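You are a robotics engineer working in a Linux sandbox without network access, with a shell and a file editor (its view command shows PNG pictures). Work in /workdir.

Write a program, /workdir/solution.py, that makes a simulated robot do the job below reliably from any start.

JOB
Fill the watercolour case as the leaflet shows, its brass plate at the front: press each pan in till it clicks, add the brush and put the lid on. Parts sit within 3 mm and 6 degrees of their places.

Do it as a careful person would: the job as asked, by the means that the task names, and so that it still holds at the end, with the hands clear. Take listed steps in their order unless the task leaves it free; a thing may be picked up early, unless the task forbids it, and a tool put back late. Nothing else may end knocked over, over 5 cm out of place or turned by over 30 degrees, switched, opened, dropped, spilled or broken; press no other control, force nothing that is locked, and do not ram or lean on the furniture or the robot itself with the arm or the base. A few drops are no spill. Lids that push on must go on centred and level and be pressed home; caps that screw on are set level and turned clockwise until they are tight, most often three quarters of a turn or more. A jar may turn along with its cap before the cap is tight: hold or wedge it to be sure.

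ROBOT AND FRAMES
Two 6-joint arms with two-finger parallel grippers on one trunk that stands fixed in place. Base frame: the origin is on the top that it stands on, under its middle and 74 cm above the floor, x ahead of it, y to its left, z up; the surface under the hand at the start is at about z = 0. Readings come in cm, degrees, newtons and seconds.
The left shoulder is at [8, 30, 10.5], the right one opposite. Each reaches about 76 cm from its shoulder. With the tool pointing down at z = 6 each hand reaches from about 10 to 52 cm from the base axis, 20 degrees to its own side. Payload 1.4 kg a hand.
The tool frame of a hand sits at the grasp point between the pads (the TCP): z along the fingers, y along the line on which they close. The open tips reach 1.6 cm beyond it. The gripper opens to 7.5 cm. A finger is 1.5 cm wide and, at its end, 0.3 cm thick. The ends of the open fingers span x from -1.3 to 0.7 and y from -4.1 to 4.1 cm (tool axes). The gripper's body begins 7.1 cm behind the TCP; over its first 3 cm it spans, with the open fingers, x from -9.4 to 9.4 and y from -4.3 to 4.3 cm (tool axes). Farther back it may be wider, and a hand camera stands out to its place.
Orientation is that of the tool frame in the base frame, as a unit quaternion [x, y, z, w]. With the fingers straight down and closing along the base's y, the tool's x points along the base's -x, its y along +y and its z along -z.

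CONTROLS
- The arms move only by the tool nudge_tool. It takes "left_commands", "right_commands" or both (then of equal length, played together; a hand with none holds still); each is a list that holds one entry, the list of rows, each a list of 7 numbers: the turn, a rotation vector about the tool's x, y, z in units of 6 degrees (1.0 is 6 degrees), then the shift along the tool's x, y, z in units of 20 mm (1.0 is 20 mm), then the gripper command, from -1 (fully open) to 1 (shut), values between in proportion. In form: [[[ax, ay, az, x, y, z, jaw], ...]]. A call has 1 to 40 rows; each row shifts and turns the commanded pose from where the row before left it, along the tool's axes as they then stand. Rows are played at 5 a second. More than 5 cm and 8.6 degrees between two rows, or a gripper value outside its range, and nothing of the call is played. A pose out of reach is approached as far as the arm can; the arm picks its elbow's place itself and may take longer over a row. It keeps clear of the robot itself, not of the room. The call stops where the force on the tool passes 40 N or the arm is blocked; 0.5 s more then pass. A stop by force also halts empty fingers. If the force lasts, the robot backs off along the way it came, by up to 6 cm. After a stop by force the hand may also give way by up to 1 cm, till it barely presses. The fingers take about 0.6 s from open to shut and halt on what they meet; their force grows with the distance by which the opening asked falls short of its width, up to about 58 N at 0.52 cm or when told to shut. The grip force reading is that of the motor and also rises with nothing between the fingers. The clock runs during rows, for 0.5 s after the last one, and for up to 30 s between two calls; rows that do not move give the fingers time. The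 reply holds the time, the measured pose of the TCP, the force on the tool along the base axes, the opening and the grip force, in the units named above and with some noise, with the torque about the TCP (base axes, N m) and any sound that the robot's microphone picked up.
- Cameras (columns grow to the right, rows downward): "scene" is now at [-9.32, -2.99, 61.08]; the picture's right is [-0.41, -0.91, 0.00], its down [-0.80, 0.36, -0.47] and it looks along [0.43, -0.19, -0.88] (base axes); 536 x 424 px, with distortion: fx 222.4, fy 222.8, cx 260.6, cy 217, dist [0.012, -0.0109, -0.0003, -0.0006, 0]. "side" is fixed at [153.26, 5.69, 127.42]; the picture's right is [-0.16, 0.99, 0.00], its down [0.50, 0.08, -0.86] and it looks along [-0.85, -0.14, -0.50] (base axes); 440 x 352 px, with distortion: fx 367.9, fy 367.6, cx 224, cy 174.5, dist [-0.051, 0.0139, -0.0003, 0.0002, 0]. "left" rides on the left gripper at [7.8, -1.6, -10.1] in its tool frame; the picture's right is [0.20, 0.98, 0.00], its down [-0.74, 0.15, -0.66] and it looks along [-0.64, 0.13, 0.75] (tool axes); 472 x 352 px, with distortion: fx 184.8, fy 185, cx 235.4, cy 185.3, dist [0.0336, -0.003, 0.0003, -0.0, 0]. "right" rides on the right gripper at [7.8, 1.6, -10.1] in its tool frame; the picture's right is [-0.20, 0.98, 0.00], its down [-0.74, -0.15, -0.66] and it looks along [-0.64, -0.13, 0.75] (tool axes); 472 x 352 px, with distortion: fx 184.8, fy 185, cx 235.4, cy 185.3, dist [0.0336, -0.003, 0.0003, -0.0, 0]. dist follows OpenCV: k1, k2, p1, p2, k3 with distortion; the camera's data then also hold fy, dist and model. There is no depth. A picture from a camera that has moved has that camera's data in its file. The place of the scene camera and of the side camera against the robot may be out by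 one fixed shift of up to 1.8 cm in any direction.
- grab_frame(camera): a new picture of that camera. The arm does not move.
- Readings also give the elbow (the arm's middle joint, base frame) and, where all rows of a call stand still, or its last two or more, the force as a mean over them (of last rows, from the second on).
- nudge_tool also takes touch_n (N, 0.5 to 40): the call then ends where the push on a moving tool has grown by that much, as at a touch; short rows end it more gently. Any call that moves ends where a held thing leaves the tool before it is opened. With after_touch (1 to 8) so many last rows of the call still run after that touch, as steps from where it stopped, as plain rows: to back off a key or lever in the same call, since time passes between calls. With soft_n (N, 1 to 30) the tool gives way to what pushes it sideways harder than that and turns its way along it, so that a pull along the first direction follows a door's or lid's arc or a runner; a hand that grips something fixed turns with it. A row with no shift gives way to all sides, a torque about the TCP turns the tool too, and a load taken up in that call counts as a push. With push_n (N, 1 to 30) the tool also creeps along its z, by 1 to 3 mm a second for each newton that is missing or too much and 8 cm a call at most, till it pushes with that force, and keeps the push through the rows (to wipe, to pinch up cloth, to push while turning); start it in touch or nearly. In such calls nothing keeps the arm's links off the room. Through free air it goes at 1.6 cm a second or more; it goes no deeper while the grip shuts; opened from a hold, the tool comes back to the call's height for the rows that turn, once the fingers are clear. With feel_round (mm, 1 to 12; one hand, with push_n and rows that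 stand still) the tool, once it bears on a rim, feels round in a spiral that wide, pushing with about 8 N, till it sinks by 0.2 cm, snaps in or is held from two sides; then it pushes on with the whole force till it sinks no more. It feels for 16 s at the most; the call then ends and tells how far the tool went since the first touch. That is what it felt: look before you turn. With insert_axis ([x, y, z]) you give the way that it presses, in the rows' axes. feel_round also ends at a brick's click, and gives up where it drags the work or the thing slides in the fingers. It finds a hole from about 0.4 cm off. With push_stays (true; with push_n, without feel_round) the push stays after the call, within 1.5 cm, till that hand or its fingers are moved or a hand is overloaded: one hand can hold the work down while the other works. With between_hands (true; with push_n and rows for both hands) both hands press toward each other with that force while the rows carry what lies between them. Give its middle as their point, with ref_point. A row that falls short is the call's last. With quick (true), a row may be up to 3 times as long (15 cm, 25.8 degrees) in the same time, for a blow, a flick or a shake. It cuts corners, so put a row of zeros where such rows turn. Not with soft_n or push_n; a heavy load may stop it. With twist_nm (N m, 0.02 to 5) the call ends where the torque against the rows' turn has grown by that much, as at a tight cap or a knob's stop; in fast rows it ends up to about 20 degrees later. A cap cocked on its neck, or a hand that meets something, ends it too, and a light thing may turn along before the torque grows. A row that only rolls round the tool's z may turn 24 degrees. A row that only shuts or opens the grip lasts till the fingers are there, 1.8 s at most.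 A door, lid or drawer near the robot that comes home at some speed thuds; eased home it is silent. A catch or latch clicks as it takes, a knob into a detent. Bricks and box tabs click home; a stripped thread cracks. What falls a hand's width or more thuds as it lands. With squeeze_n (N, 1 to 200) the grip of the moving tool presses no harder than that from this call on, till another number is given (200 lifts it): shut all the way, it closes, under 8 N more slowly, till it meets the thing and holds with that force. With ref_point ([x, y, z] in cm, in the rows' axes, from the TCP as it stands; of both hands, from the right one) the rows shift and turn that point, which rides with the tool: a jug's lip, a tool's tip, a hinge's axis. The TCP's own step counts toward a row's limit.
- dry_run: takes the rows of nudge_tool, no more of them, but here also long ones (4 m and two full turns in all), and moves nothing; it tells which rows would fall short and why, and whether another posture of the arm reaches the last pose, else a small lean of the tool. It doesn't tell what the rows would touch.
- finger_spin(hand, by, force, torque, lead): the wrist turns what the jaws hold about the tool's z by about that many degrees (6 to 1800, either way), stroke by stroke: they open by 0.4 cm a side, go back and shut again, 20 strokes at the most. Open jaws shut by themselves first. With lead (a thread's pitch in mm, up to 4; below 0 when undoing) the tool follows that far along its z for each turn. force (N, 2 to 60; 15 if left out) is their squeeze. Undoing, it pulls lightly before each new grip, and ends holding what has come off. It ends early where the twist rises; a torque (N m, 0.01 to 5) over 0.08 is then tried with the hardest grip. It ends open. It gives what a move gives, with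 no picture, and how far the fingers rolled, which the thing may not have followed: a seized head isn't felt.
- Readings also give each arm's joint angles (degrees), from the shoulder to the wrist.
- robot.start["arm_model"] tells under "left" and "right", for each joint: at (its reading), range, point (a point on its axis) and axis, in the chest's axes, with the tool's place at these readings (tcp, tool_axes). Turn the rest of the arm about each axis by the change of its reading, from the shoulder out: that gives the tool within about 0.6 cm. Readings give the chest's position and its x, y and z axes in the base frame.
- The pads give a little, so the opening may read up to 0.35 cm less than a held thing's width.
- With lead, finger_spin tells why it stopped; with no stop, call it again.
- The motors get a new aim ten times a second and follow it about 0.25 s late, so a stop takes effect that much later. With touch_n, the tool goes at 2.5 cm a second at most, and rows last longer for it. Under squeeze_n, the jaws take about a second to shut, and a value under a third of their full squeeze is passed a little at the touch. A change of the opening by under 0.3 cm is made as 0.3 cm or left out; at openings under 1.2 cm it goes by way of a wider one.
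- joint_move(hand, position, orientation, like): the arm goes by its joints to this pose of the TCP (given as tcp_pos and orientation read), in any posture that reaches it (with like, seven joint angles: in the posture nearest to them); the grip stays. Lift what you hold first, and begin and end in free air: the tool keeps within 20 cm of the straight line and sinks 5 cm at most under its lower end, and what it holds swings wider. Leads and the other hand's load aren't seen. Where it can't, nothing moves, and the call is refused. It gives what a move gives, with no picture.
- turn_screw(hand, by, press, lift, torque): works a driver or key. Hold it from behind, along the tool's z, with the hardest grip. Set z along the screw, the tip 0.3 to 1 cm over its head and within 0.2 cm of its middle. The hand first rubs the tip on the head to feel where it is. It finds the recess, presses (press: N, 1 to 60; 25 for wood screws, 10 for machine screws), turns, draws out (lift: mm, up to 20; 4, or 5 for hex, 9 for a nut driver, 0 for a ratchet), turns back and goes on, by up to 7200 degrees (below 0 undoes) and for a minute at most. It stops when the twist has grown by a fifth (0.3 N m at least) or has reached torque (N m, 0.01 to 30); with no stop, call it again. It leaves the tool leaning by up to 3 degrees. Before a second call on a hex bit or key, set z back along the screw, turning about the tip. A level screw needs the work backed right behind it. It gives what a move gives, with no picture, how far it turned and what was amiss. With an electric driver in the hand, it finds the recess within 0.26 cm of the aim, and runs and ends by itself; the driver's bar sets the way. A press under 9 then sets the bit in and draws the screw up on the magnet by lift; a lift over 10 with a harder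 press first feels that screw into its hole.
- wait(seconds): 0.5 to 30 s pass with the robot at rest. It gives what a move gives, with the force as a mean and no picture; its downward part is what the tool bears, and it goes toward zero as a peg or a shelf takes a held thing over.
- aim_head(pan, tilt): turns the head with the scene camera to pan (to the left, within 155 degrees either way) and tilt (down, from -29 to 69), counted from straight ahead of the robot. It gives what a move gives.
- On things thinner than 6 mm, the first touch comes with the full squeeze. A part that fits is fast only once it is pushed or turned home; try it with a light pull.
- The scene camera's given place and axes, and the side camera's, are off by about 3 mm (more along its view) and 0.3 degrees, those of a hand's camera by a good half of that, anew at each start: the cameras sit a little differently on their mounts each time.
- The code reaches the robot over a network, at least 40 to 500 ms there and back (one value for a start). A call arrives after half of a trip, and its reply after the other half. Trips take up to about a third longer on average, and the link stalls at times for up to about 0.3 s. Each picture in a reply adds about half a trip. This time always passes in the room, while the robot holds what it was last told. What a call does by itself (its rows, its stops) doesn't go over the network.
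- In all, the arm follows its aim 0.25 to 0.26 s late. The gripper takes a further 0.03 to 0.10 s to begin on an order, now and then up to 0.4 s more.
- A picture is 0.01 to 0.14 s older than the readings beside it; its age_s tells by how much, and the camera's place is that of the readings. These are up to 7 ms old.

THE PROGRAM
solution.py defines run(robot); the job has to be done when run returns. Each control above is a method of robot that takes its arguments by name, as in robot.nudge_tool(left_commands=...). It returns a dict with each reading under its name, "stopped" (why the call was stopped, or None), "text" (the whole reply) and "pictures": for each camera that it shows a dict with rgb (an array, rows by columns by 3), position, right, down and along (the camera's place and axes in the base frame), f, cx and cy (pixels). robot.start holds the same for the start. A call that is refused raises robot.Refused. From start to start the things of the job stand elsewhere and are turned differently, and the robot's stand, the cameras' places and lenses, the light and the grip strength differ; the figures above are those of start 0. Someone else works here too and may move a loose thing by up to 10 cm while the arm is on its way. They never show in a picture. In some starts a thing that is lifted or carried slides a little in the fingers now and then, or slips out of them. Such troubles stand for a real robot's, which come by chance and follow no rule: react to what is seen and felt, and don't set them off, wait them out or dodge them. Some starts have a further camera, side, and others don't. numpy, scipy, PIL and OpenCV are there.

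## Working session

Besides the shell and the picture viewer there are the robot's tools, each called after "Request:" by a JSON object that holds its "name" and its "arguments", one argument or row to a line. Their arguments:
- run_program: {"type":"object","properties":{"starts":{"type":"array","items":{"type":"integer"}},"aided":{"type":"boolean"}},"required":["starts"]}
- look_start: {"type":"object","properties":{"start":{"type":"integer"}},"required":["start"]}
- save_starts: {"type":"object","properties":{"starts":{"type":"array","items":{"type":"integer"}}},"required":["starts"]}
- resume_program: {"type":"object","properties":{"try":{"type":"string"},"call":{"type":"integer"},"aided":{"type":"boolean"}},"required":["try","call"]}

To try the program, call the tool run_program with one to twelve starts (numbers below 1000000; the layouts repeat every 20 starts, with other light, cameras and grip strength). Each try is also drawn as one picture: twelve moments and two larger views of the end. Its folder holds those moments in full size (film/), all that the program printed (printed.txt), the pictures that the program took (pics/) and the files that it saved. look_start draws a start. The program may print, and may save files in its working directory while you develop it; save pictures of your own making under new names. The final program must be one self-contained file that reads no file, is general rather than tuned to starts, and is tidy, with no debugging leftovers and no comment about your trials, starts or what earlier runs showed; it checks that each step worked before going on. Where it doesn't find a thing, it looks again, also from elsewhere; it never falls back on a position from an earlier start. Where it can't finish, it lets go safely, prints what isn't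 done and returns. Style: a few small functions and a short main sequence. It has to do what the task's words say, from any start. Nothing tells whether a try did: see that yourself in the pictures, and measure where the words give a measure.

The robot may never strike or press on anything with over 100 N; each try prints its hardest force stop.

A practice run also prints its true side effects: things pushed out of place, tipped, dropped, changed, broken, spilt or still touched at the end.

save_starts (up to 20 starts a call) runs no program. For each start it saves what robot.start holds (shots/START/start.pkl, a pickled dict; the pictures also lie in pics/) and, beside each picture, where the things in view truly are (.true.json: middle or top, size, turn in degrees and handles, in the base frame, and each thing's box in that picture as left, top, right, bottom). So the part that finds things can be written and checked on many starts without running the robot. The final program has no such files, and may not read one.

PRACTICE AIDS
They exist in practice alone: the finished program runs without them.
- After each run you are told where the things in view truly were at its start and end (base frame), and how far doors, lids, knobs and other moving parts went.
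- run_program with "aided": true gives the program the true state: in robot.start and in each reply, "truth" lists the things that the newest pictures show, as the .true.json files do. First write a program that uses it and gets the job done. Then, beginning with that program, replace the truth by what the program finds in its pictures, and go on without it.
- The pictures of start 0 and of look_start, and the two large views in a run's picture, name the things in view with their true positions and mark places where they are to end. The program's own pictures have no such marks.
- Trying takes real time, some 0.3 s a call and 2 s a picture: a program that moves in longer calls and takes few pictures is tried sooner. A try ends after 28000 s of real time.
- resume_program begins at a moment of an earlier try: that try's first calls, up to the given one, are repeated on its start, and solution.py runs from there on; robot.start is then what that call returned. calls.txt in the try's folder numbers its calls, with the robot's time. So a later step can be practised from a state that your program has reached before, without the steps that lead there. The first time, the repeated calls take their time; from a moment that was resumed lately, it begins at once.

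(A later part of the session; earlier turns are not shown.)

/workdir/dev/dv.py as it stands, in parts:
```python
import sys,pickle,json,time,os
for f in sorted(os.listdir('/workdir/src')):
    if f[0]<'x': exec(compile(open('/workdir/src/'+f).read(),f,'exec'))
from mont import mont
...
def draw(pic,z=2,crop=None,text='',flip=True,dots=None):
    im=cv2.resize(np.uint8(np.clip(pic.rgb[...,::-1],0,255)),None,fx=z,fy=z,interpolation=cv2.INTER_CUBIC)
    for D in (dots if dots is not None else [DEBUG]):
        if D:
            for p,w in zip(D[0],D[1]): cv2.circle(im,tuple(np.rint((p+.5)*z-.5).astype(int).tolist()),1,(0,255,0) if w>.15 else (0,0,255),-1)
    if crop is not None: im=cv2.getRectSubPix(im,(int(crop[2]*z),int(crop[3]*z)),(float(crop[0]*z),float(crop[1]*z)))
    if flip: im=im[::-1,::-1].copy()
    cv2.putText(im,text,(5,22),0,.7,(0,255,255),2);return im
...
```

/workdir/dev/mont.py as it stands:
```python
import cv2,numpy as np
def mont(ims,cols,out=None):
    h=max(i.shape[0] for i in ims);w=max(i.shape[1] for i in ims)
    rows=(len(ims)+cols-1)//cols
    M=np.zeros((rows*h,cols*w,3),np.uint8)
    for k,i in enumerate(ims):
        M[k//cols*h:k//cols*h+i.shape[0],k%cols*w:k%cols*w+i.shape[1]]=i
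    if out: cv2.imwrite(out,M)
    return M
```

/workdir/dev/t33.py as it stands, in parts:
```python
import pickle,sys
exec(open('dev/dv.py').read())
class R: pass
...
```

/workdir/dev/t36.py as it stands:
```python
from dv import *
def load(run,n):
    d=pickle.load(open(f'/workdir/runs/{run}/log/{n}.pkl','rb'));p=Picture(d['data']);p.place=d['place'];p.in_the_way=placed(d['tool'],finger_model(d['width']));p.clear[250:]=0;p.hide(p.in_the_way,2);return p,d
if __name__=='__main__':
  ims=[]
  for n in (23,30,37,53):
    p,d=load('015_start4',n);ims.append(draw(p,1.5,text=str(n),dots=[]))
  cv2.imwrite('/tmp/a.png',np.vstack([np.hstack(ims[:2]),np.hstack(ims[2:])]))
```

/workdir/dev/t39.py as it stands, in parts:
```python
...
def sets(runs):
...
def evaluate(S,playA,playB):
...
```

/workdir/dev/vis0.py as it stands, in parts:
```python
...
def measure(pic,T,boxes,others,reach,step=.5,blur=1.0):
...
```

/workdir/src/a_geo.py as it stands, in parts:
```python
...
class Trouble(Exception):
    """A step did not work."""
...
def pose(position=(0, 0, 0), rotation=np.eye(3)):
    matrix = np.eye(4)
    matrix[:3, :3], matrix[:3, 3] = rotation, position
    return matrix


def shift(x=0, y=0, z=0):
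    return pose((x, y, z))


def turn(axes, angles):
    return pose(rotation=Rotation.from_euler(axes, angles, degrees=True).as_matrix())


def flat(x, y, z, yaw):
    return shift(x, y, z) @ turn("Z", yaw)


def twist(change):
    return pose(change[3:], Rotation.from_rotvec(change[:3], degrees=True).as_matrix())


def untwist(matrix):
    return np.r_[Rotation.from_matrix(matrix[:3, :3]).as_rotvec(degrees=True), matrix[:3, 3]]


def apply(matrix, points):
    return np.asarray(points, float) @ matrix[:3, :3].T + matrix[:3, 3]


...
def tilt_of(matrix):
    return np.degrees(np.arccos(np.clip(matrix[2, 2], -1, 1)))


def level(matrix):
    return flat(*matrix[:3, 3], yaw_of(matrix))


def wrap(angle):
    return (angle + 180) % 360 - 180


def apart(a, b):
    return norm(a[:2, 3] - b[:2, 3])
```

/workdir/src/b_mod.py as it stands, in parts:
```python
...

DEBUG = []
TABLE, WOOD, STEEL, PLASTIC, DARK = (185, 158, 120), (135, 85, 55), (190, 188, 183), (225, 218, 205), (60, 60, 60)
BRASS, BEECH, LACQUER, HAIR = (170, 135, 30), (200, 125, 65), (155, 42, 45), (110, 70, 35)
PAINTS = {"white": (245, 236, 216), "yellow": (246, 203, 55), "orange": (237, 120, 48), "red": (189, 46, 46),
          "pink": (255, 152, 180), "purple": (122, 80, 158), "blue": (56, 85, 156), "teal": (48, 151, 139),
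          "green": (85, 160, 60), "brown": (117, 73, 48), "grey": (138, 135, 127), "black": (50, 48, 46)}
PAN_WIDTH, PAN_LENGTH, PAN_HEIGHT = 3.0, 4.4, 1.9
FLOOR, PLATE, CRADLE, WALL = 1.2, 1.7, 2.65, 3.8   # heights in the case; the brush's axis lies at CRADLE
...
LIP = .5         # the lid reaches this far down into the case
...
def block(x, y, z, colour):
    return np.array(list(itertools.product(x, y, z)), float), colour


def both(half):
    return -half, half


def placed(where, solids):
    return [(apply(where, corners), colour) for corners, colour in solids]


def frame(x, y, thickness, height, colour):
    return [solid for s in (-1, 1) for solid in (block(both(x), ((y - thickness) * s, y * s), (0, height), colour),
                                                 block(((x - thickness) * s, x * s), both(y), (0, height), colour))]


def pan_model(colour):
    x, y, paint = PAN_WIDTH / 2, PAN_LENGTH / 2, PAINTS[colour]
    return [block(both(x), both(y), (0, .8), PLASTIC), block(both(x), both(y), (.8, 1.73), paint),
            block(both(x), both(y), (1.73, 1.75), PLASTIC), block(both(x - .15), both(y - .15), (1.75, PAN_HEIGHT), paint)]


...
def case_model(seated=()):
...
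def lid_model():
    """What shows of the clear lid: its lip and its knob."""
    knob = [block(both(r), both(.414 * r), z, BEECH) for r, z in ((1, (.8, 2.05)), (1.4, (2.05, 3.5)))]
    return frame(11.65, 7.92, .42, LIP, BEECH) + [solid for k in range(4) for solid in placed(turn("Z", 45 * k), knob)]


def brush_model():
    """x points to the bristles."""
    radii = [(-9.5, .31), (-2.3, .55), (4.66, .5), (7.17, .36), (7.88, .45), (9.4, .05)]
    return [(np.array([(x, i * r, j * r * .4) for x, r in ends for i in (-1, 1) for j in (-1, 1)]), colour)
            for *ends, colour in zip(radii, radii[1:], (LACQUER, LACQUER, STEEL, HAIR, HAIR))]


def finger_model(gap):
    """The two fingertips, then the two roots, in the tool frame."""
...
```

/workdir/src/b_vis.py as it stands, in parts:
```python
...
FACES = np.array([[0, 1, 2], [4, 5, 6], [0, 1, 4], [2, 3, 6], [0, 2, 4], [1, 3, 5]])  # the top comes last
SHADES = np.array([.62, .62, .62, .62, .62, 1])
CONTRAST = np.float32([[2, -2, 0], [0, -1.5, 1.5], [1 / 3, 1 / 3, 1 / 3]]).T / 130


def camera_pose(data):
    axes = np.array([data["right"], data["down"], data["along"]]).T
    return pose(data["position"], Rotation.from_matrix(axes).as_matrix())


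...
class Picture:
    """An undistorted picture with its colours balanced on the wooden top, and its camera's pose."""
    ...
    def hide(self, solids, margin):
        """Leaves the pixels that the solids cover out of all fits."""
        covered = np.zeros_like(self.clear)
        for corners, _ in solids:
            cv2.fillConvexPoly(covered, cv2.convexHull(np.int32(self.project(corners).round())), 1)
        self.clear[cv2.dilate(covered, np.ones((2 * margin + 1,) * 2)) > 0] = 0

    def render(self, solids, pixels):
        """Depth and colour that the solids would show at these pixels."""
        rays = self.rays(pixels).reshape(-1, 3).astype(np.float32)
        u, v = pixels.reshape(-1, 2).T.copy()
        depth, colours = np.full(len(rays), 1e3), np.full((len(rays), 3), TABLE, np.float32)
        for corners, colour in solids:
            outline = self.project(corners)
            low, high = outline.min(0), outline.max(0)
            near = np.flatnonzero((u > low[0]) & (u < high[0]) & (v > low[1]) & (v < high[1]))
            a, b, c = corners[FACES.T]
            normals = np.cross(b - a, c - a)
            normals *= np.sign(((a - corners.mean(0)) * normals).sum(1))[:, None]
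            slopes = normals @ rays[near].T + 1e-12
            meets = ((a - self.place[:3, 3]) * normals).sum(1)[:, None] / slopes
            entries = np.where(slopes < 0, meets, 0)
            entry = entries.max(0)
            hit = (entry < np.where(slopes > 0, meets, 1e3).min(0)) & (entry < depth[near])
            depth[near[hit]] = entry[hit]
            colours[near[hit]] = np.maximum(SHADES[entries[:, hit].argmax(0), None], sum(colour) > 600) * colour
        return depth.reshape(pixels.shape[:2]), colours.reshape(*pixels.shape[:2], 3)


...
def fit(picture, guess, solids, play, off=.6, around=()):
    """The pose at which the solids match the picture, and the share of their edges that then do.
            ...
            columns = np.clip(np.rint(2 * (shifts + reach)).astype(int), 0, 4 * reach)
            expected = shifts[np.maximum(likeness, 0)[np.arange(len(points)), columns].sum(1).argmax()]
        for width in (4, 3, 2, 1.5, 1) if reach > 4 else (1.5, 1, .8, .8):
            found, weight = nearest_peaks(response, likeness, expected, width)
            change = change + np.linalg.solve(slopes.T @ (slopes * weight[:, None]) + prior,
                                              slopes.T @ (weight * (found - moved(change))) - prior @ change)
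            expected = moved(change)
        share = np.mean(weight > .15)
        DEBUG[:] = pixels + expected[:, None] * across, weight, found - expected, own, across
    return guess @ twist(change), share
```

```bash
cd /workdir/dev; cat > t41.py <<'E'
from t39 import *
S=[s for s in sets(['016_start10','016_start12','016_start16','016_start2']) if s[3]=='white' and s[2]!='take_pan']
ims=[]
for run,n,mode,col,k in S[1::2][:12]:
    p,d=load(run,n);T,q=fit(p,d['tool']@d['held'],pan_model(col),(.3,2,.3,.3,.05,.2),.5,placed(d['case'],case_model(d['seated'])))
    ims.append(draw(p,3,(236,160,110,90),text=f'{run[9:]} {n} {q:.2f}'))
while len(ims)%4: ims.append(ims[0]*0)
cv2.imwrite('/tmp/a.png',np.vstack([np.hstack(ims[i:i+4]) for i in range(0,len(ims),4)]))
E
python3 t41.py
```

```text
(no output)
```

View /tmp/a.png

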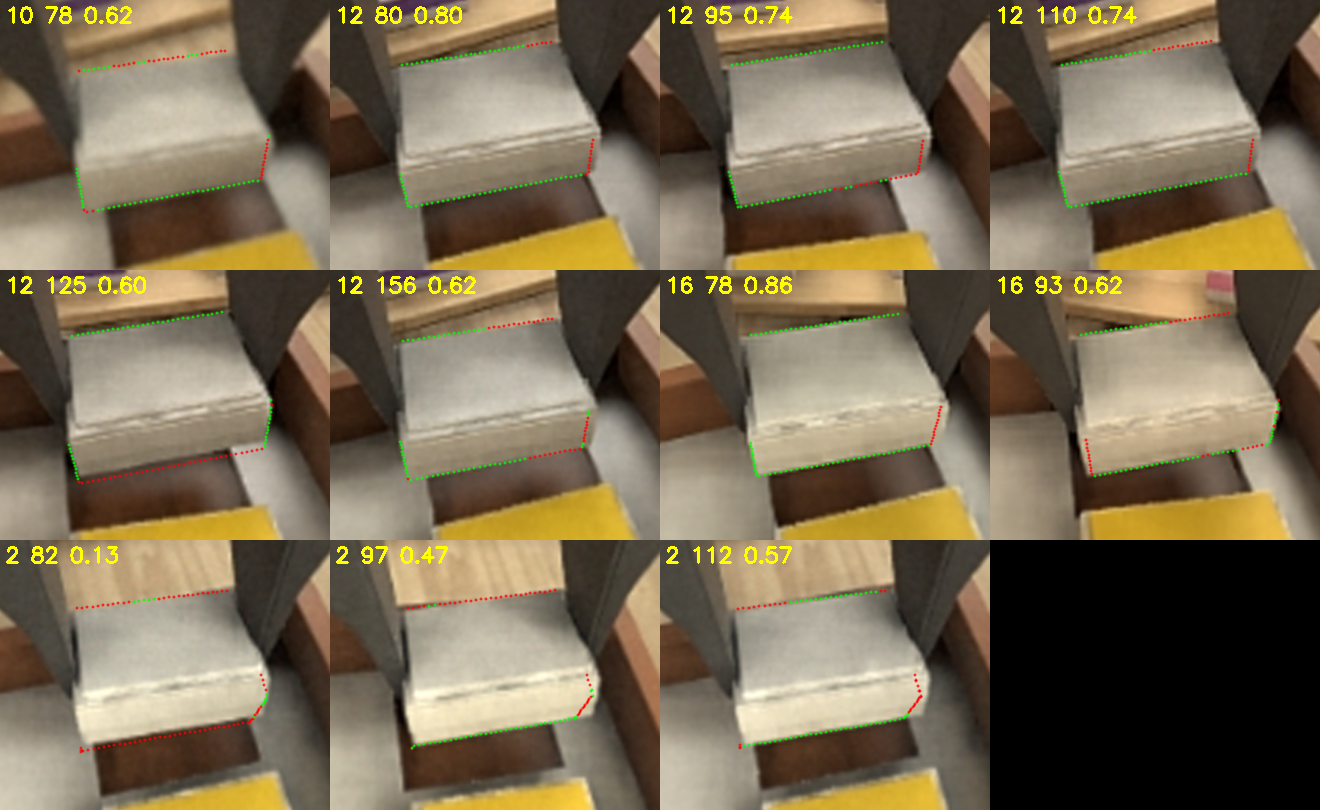

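```bash
cd /workdir/dev; python3 - <<'E'
s=open('../src/b_vis.py').read()
s=s.replace("np.maximum(SHADES[entries[:, hit].argmax(0), None], sum(colour) > 600) * colour","np.maximum(SHADES[entries[:, hit].argmax(0), None], colour not in SHADED) * colour")
s=s.replace("SHADES = np.array([.62, .62, .62, .62, .62, 1])\n","SHADES = np.array([.62, .62, .62, .62, .62, 1])\nSHADED = WOOD, BEECH, STEEL, DARK, LACQUER, HAIR\n")
open('../src/b_vis.py','w').write(s)
E
cat > t40.py <<'E'
from t39 import *
import t39,dv
S=sets(['016_start10','016_start12','016_start16','016_start2'])
S=[s for s in S if s[0]!='016_start2' or s[1]<78]
def squared(held):
    y=held[:3,1];want=np.array([0,np.sign(y[1]),0])
    out=pose(rotation=Rotation.from_rotvec(np.cross(y,want)).as_matrix())
    T=pose(held[:3,3]*[1,0,1],out[:3,:3]@held[:3,:3]);return T
_load=load
def load2(run,n):
    p,d=_load(run,n)
    if d['held'] is not None: d['held']=squared(d['held'])
    return p,d
t39.load=load2
_pm=pan_model
for k in (1,.85,.72):
    def pm(c): return [(a,tuple(k*x for x in b)) for a,b in _pm(c)]
    t39.pan_model=dv.pan_model=pm
    print(k);evaluate(S,(.7,.7,4,.6,.6,.3),(.3,2,.3,.3,.05,.2))
E
python3 t40.py
```

```text
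1
('held', False) 78 mean [-0.03 -0.11 -0.06 -0.69  0.8 ] med|.| [0.05 0.1  0.06 1.38 0.82] max [0.85 0.22 0.34 3.7  0.89]
('held', True) 16 mean [-0.17 -0.15 -0.08  0.29  0.64] med|.| [0.25 0.13 0.18 1.27 0.64] max [0.44 0.26 0.29 2.95 0.84]
('loose', False) 86 mean [0.74 0.07 0.13 0.89] med|.| [0.7  0.07 0.09 0.9 ] max [1.19 0.25 0.42 0.93]
('loose', True) 14 mean [0.21 0.17 0.13 0.79] med|.| [0.22 0.17 0.12 0.76] max [0.52 0.36 0.34 0.9 ]
0.85
('held', False) 78 mean [-0.04 -0.11 -0.08 -0.66  0.86] med|.| [0.05 0.09 0.07 1.34 0.85] max [0.34 0.24 0.36 2.74 0.99]
('held', True) 16 mean [-0.2  -0.14 -0.16  0.27  0.71] med|.| [0.24 0.13 0.19 1.18 0.76] max [0.44 0.24 0.33 2.93 1.  ]
('loose', False) 86 mean [0.79 0.07 0.13 0.9 ] med|.| [0.79 0.06 0.09 0.9 ] max [1.17 0.24 0.42 0.93]
('loose', True) 14 mean [0.2  0.13 0.11 0.82] med|.| [0.2  0.13 0.13 0.83] max [0.31 0.2  0.19 0.91]
0.72
('held', False) 78 mean [-0.05 -0.11 -0.07 -0.67  0.79] med|.| [0.05 0.1  0.06 1.3  0.79] max [0.34 0.24 0.35 2.73 0.92]
('held', True) 16 mean [-0.17 -0.14 -0.13  0.25  0.49] med|.| [0.18 0.14 0.13 1.16 0.48] max [0.45 0.26 0.41 2.73 0.72]
('loose', False) 86 mean [0.84 0.07 0.13 0.89] med|.| [0.85 0.06 0.11 0.89] max [1.24 0.23 0.41 0.95]
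('loose', True) 12 mean [0.15 0.08 0.11 0.74] med|.| [0.13 0.05 0.12 0.75] max [0.23 0.3  0.17 0.85]
```

```bash
cd /workdir; grep -h -B3 'out of reach' runs/016_start12/trace.txt runs/016_start10/trace.txt runs/016_start2/trace.txt runs/015*/trace.txt | grep -v 'look\|miss' | cut -c1-330; grep -h 'heard' runs/015*/trace.txt runs/016*/trace.txt | grep -o "heard: [a-z ,]*" | sort | uniq -c; grep -A24 '> shift_case' runs/016_start12/trace.txt | grep -v 'look\|miss' | cut -c1-130
```

```text
24 t51.8 right n3  p[39.5, -28.02, 4.42] F[7.5, -0.6, 2.5] g0.78 
25 t53.8 right n1  p[39.58, -28.0, 4.38] F[-1.2, 0.4, 0.0] g3.0 ["right hand out of reach, approached as far as the arm can: row 1 (row 1: the arm can't take that pose from this posture; short by 0.0 cm and 3.0 degrees)"]
      3 heard: pop
     33 heard: snap
  # > shift_case 16 [29.00 -27.36 0.00 | -90.0 t0.0]
17 t39.4 right n15  p[27.4, -18.91, 7.58] F[0.2, -0.3, 1.4] g2.96 
    # fit 15 q0.82 [28.52 -27.14 -0.11 | 11.9 t0.4] d [ 0.33 -0.21  1.45  0.05  0.21 -0.11]
19 t41.6 right n4  p[27.42, -18.87, 6.21] F[-0.2, -1.0, 1.6] g2.96 
    # fit 15 q0.81 [28.48 -27.12 -0.10 | 12.4 t0.3] d [ 0.14  0.01  0.05  0.    0.08 -0.05]
21 t44.0 right n5  p[27.2, -18.79, 3.6] F[0.6, -0.6, 0.9] g2.96 
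22 t45.2 right n1 {'squeeze_n': 200} p[27.18, -18.76, 3.6] F[0.1, -0.7, 2.0] g0.78 
23 t50.3 right n21  p[39.27, -27.73, 5.3] F[1.6, 0.0, -8.1] g0.78 
24 t51.8 right n3  p[39.5, -28.02, 4.42] F[7.5, -0.6, 2.5] g0.78 
25 t53.8 right n1  p[39.58, -28.0, 4.38] F[-1.2, 0.4, 0.0] g3.0 ["right hand out of reach, approached as far as the arm can: row 1
    # TROUBLE shift_case the right arm fell short
  # TROUBLE add_pan the right arm fell short
# > let_go 25 yellow
# > add_pan 25 yellow
26 t55.9 right n6  p[38.21, -27.58, 8.51] F[0.5, -1.5, -1.1] g3.0 
27 t59.5 right n14  p[25.88, -53.3, 10.59] F[-0.8, 1.6, -1.2] g3.0 
  # find_case  [30.95 -27.35 0.18 | -92.4 t0.5]
  # > take_pan 28 yellow [-0.17 0.00 2.59 | 180.0 t174.0]
```

```bash
cd /workdir/dev; cat > t42.py <<'E'
from t36 import *
import re
ims=[]
for run in ('015_start4','015_start5','015_start12'):
    L=open(f'/workdir/runs/{run}/trace.txt').read();n=re.findall(r'look (\d+)',L)[-1]
    p,d=load(run,n);t=d['truth'];c=t['watercolour case'];b=[v for k,v in t.items() if 'lid' in k][0]
    print(run,n,'truth',apply(inv(flat(*c['centre'][:2],0,c['yaw'])),b['centre']),b['yaw']-c['yaw'],b['tilt'],'tool z',d['tool'][2,3])
    lid=d['case']@shift(z=WALL-LIP)
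    for it in range(2):
        case,q=fit(p,d['case'],case_model(),(2,2,2,1,1,1),1,placed(lid,lid_model()) if it else ());D=list(DEBUG)
        lid,q2=fit(p,case@shift(z=WALL-LIP+.2),lid_model(),(2,2,2,.5,.5,.5),.6,placed(case,case_model()))
        print('   ',untwist(inv(case@shift(z=WALL-LIP))@lid),round(q,2),round(q2,2))
    ims.append(draw(p,2,dots=[DEBUG])[130:,:])
cv2.imwrite('/tmp/a.png',np.vstack(ims[1:]))
E
python3 t42.py
```

```text
015_start4 64 truth [ 0.1  -0.01  5.  ] 180.0 0 tool z 10.466844904650909
    [ 0.23 -0.24 -0.06  0.03 -0.09  0.05] 0.59 0.8
    [ 0.19 -0.29 -0.06  0.03 -0.1   0.05] 0.75 0.8
015_start5 77 truth [0.  0.1 5. ] 180.0 0 tool z 10.25194324058737
    [ 0.33  0.19  0.29 -0.03  0.02  0.03] 0.6 0.75
    [ 0.38  0.16  0.29 -0.03 -0.    0.05] 0.75 0.76
015_start12 93 truth [0.09 0.5  5.3 ] 179.0 2 tool z 10.833093057295454
    [ 2.37  0.05 -0.55  0.09  0.45  0.35] 0.57 0.74
    [ 2.23 -0.   -0.53  0.08  0.46  0.34] 0.67 0.74
```

View /tmp/a.png

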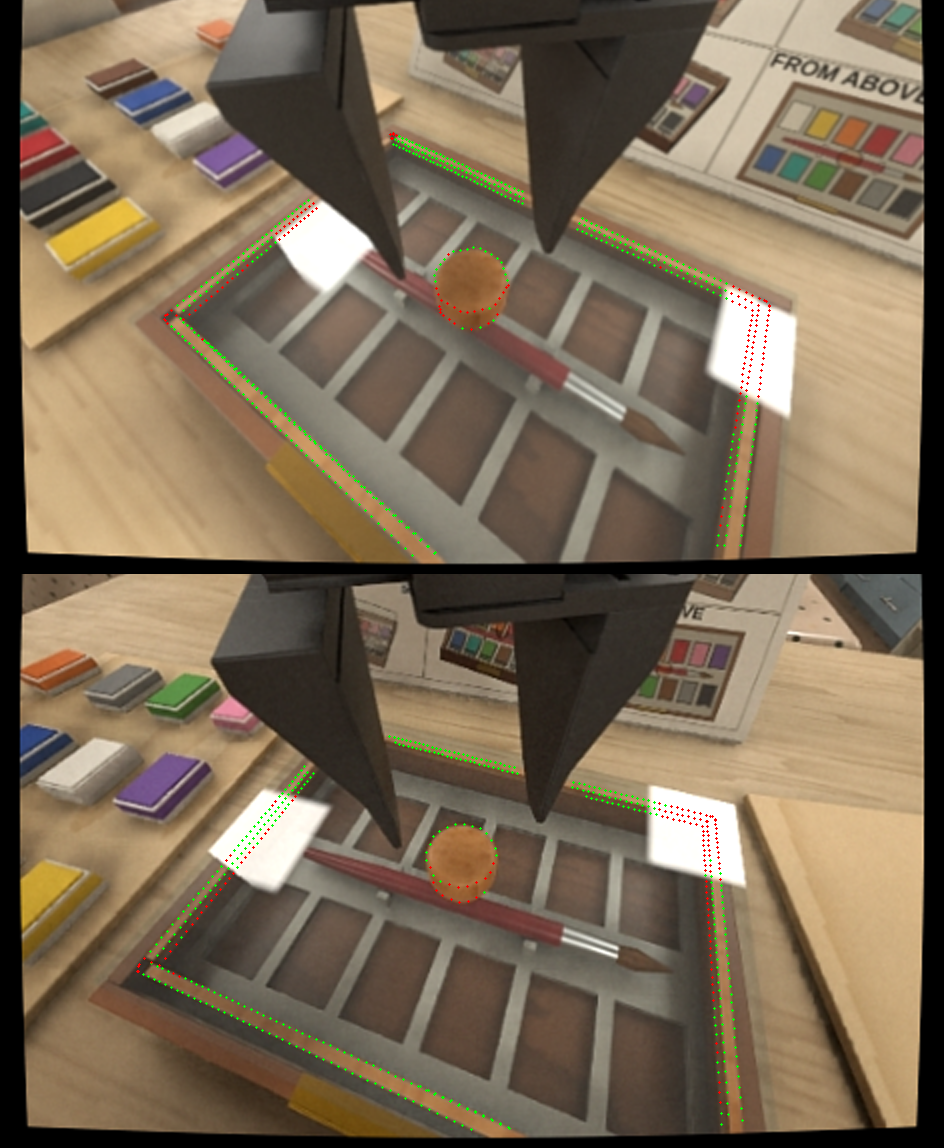

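```bash
cd /workdir; cp -r src /tmp/src_v1; python3 - <<'E'
import re
def sub(f,a,b,n=1):
    s=open(f).read();assert a in s,(f,a);open(f,'w').write(s.replace(a,b,n))
sub('src/b_mod.py','DEBUG = []\n','')
sub('src/b_vis.py','        DEBUG[:] = pixels + expected[:, None] * across, weight, found - expected, own, across\n','')
sub('dev/dv.py',"exec(compile(open('/workdir/src/'+f).read(),f,'exec'))","exec(compile(open('/workdir/src/'+f).read().replace('        share = np.mean(weight > .15)\\n','        share = np.mean(weight > .15);DEBUG[:] = pixels + expected[:, None] * across, weight, found - expected, own, across\\n'),f,'exec'))")
sub('dev/dv.py',"import sys,pickle,json,time,os\n","import sys,pickle,json,time,os\nDEBUG=[]\n")
sub('src/b_mod.py','(225, 218, 205)','(191, 185, 174)')
sub('src/b_mod.py','x, y, paint = PAN_WIDTH / 2, PAN_LENGTH / 2, PAINTS[colour]','x, y, paint = PAN_WIDTH / 2, PAN_LENGTH / 2, tuple(.85 * value for value in PAINTS[colour])   # in the hand\'s shade')
sub('src/b_mod.py','[(-9.5, .31), (-2.3, .55), (4.66, .5), (7.17, .36), (7.88, .45), (9.4, .05)]','[(-9.56, .31), (-2.36, .55), (4.6, .5), (7.11, .36), (7.82, .45), (9.34, .05)]')
sub('src/b_vis.py','SHADES = np.array([.62, .62, .62, .62, .62, 1])\nSHADED = WOOD, BEECH, STEEL, DARK, LACQUER, HAIR\n','SHADES = np.array([.62, .62, .62, .62, .62, 1])\nSHADED = WOOD, BEECH, STEEL, DARK, LACQUER, HAIR   # the sides of a pan look no darker than its top\n')
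sub('src/b_vis.py','''            colours[near[hit]] = np.maximum(SHADES[entries[:, hit].argmax(0), None], colour not in SHADED) * colour
''','''            colours[near[hit]] = SHADES[entries[:, hit].argmax(0), None] * colour if colour in SHADED else colour
''')
sub('src/a_geo.py','''def wrap(angle):''','''def settled(matrix):
    """The pose of a thing that lies flat, unless it clearly leans."""
    return level(matrix) if tilt_of(matrix) < 6 else matrix


def wrap(angle):''')
E
cat > src/c_arm.py <<'E'
# ---------------------------------------------------------------- the arms

UPPER_ARM, FOREARM, WRIST, TOOL = 26.4, (-6.0, 24.5), 7.4, (4.4, 0, 16.63)
LOWEST = np.array([-140, -60, 25, -80, -80, -115])
HIGHEST = np.array([140, 110, 165, 84, 80, 115])
FRICTION = np.array([.22, .55, .48, .36, .32, .34])   # by how much each joint trails its command
TIP = 1.6          # the fingertips lie this far beyond the TCP
FULL_GAP = 7.5
CARRY = 8.0        # at this height of the TCP, a held thing clears everything


def grip(x=0, y=0, z=0, yaw=0, lean=0):
    """The tool's pose with its fingertips at this point. At yaw 0 the camera is toward -x; a negative lean lowers it."""
    return flat(x, y, z, yaw) @ turn("Y", 180 + lean) @ shift(z=-TIP)


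class Linkage:
    """The geometry of one arm."""

    def __init__(self, hand):
        self.base = np.array([6.0, 30.0 if hand == "left" else -30.0, 10.5])

    def links(self, q):
        """The frames of the upper arm, the forearm and the tool."""
        upper = pose(self.base) @ turn("Z", q[0]) @ shift(2) @ turn("Y", q[1])
        fore = upper @ shift(z=UPPER_ARM) @ turn("Y", q[2])
        wrist = fore @ shift(FOREARM[0], 0, FOREARM[1]) @ turn("Y", q[3]) @ shift(z=WRIST)
        return upper, fore, wrist @ turn("XZ", q[4:]) @ pose(TOOL)

    def forward(self, q):
        return self.links(q)[2]

    def polar(self, tool):
        """Bearing, radius and height of the wrist, then the tool's pitch, swing and roll."""
        x, y, z = apply(tool, -np.array(TOOL)) - self.base
        bearing = np.degrees(np.arctan2(y, x))
        pitch, swing, roll = Rotation.from_matrix((turn("Z", -bearing) @ tool)[:3, :3]).as_euler("YXZ", degrees=True)
        return np.array([bearing, np.hypot(x, y), z, pitch % 360, swing, roll])

    def joints(self, tool):
        bearing, r, z, pitch, swing, roll = self.polar(tool)
        r, z = r - 2 - WRIST * np.sin(np.radians(pitch)), z - WRIST * np.cos(np.radians(pitch))
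        a, b = UPPER_ARM, np.hypot(*FOREARM)
        bend = np.arccos(np.clip((r * r + z * z - a * a - b * b) / (2 * a * b), -1, 1))
        shoulder = np.degrees(np.arctan2(r, z) - np.arctan2(b * np.sin(bend), a + b * np.cos(bend)))
        elbow = np.degrees(bend - np.arctan2(*FOREARM))
        return np.array([bearing, shoulder, elbow, pitch - shoulder - elbow, swing, roll])

    def path(self, start, end, step):
        """Poses from start to end that swing round the arm's base."""
        a, b = self.polar(start), self.polar(end)

        def between(t):
            p = a + (b - a) * t
            tool = pose(self.base) @ turn("Z", p[0]) @ shift(p[1], 0, p[2]) @ turn("YXZ", p[3:]) @ pose(TOOL)
            return shift(z=start[2, 3] + (end[2, 3] - start[2, 3]) * t - tool[2, 3]) @ tool

        parts = np.array([untwist(inv(between(t)) @ between(t + 1 / 8)) for t in np.arange(8) / 8])
        count = int(np.ceil(8 * max(norm(parts[:, :3], axis=1).max() / 7, norm(parts[:, 3:], axis=1).max() / step, .1)))
        return [between(t) for t in np.linspace(0, 1, count + 1)[1:]]

    def solids(self, tool):
        upper, fore, tool = self.links(self.joints(tool))
        return (placed(upper, [block(both(5), both(5), (-5, 31), DARK)])
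                + placed(fore, [block((-10, 4), both(5), (-4, 32), DARK)])
                + placed(tool, [block(both(9.4), both(5), (-24, -7), DARK), block((-4, 2), both(5.5), (-7, 2), DARK)])
                + placed(pose(self.base), [block(both(5), both(11), (-11, -9), DARK), block(both(5), both(5), (-9, 0), DARK)]))


class Arm(Linkage):
    """One arm with its hand and camera. Poses given to it are true ones: it allows for the offsets of its joints."""

    def __init__(self, robot, hand):
        super().__init__(hand)
        self.robot, self.hand = robot, hand
        self.note(robot.start)
        self.aim = self.home = self.reading   # aim is the commanded pose
        self.gap, self.clicked = FULL_GAP, False
        self.held = self.taken_at = None      # what it holds, in the tool frame, and the tool's pose when it took it
        self.caution = 0                      # added to all margins of reach
        self.mount = self.given_mount = inv(self.reading) @ camera_pose(robot.start["pictures"][hand])
        self.offsets = np.zeros(6)
        slopes = self.slopes(lambda tool: tool[:3, 3])
        self.doubt = inv(np.eye(6) / 2 ** 2 + slopes.T @ slopes / .4 ** 2)

    def note(self, reply):
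        rotation = Rotation.from_quat(reply[self.hand + "_orientation"]).as_matrix()
        self.reading, self.width = pose(reply[self.hand + "_tcp_pos"], rotation), reply[self.hand + "_finger_gap"]

    def tool(self):
        return self.forward(self.joints(self.reading) + self.offsets)

    def reaches(self, tool, margin=0):
        """Whether the joints allow this pose, with fingers and camera clear of both arms' bases."""
        q, foot, margin = self.joints(tool) - self.offsets, pose(self.base), margin + self.caution
        return (np.all((LOWEST + 2 * margin < q) & (q < HIGHEST - 2 * margin))
                and apart(tool, foot) > 14.5 + margin and apart(tool @ self.mount, foot) > 10 + margin
                and apart(tool, pose(self.base * [1, -1, 1])) > 24 + margin)

    def eased(self, tool):
        """The pose, leant outward or drawn outward as little as brings it within reach."""
        outward = flat(*tool[:3, 3], self.polar(tool)[0])
        near = apart(tool, pose(self.base)) < 25
        for amount in range(0, 45, 2):
            eased = outward @ (shift(amount / 4) if near else turn("Y", -amount)) @ inv(outward) @ tool
            if self.reaches(eased, -self.caution):
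                return eased
        return tool

    def play(self, aims, **options):
        """Sends the commanded pose through the given ones, a row each."""
        rows = []
        for aim in aims:
            change = untwist(inv(self.aim) @ aim)
            parts = 1 + int(max(norm(change[:3]) / 8.5, norm(change[3:]) / 4.9))
            rows += [[*(change / parts / [6, 6, 6, 2, 2, 2]).tolist(), 1 - 2 * self.gap / FULL_GAP]] * parts
            self.aim = self.aim @ np.linalg.matrix_power(twist(change / parts), parts)
        for first in range(0, len(rows), 40):
            reply = self.robot.nudge_tool(**{self.hand + "_commands": [rows[first:first + 40]]}, **options)
            self.note(reply)
            self.clicked = (self.clicked or "heard: snap" in reply["text"]) and "heard: pop" not in reply["text"]
            if reply["stopped"]:
                self.aim = self.reading
                raise Trouble(reply["stopped"])
        if "out of reach" in reply["text"] and apart(self.aim, self.reading) > 2:
            self.aim, self.caution = self.reading, min(self.caution + .7, 2)
            raise Trouble(f"the {self.hand} arm fell short")

    def move(self, *targets, step=1.5, free=True):
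        """Goes through the targets, leading each joint by its friction. free says that the hand meets nothing."""
        poses = [self.reading]
        for target in targets:
            poses += self.path(poses[-1], self.forward(self.joints(target) - self.offsets), step)
        start = q = self.joints(poses[0])
        lead, aims = np.clip(self.joints(self.aim) - q, -FRICTION, FRICTION), []
        for goal in map(self.joints, poses[1:]):
            moving = abs(goal - q) > .06
            lead, q = np.where(moving, np.sign(goal - q) * FRICTION, lead), np.where(moving, goal, q)
            aims.append(self.forward(q + lead))
        self.play(aims + aims[-1:] * 2 * free)
        if free:   # where the joints stopped otherwise than friction explains, weight or drift has shifted the aim
            q = self.joints(self.reading)
            lag = self.joints(self.aim) - q
            excess = lag - np.where(abs(q - start) > .12, lead, np.clip(lag, -FRICTION, FRICTION))
            self.aim = self.forward(q + lag - excess + .5 * np.clip(excess, -.4, .4))

    def settle(self, target, tolerance):
        """Goes to the target and takes out what the soft joints leave over."""
        for tries_left in range(6, -1, -1):
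            miss = (self.tool() - target)[:3, 3]
            if not tries_left or norm(miss / tolerance) < 1 and norm(untwist(inv(self.tool()) @ target)[:3]) < 1.5:
                break
            self.move(target, step=1)
        if norm(miss) > .8:
            raise Trouble(f"the {self.hand} hand did not get to its place")

    def raised(self, tool):
        return self.eased(shift(z=max(CARRY - tool[2, 3], 0)) @ tool)

    def rise(self):
        now = self.tool()
        if now[2, 3] < CARRY - .8:
            self.move(self.eased(shift(z=min(2, CARRY - .8 - now[2, 3])) @ now), self.raised(now))

    def travel(self, target):
        """Goes up, across and down to the target."""
        self.rise()
        self.move(self.raised(target), self.eased(target), step=3.5)

    def rest(self):
        if apart(self.tool(), self.home) > 3:
            self.travel(self.home)

    def press(self, target, depths=(2.2, 3.4)):
        """Leans on what is under the hand, harder with each depth, and eases off. Tells whether it clicked."""
        for depth in depths:
            if not self.clicked:
                self.move(shift(z=-depth) @ target, step=1, free=False)
        self.move(self.tool(), free=False)
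        return self.clicked

    def take(self, thing, hold, width, squeeze=50):
        """Grips a thing of this width; hold is the tool's pose in the thing's frame."""
        self.settle(thing @ hold, (.3, .3, .13))
        self.gap, self.taken_at = 0, self.tool()
        self.play([self.aim], squeeze_n=squeeze)
        if abs(self.width - width) > .45:
            raise Trouble("the fingers did not close on it")
        left_over = [0, 1, 0, 1, 0, 1]   # the pads square the thing up and centre it
        self.held = inv(hold @ twist(untwist(inv(thing @ hold) @ self.tool()) * left_over))

    def release(self, opening=1.1):
        """Opens the fingers by so much, and lifts them clear."""
        self.held, self.gap = None, min(self.width + opening, FULL_GAP)
        self.play([self.aim])
        self.rise()

    def set_down(self, target):
        self.travel(shift(z=2.5) @ target)
        self.move(shift(z=-.15) @ target, step=.6, free=False)
        self.release()

    def slopes(self, measure):
        """How a measure of the tool's pose changes with each joint."""
        q = self.joints(self.reading) + self.offsets
        return np.stack([measure(self.forward(q + step)) - measure(self.forward(q - step)) for step in np.eye(6) / 2], 1)

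    def learn(self, seen, height, spread):
        """Adjusts the offsets so that a thing seen at this pose stands level at its height; gives its pose anew."""
        relative = inv(self.tool()) @ seen

        def miss(tool):
            thing = tool @ relative
            return np.r_[np.degrees(thing[:2, 2]), thing[2, 3] - height]

        slopes = self.slopes(miss)
        self.doubt += np.eye(6) * .1 ** 2
        gain = self.doubt @ slopes.T @ inv(slopes @ self.doubt @ slopes.T + np.diag(np.square(spread)))
        self.offsets = self.offsets - gain @ miss(self.tool())
        self.doubt -= gain @ slopes @ self.doubt
        return self.tool() @ relative

    def calibrate(self, data):
        """Finds where the camera truly sits, from the fingertips in its picture."""
        picture, fingers = Picture(data), finger_model(self.width)
        picture.place = self.mount
        picture.clear[205:] = 0
        where, share = fit(picture, np.eye(4), fingers[:2], (.1, .1, .1, .25, .25, .25), around=fingers[2:])
        if share > .6:
            self.mount = inv(where) @ self.mount

    def look(self):
        picture = Picture(self.robot.grab_frame(camera=self.hand)["pictures"][self.hand])
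        self.reading = picture.place @ inv(self.given_mount)
        picture.place = self.tool() @ self.mount
        picture.clear[250:] = 0   # the gripper's body
        picture.in_the_way = placed(self.tool(), finger_model(self.width))
        picture.hide(picture.in_the_way, 2)
        return picture


E
```

```text
(no output)
```

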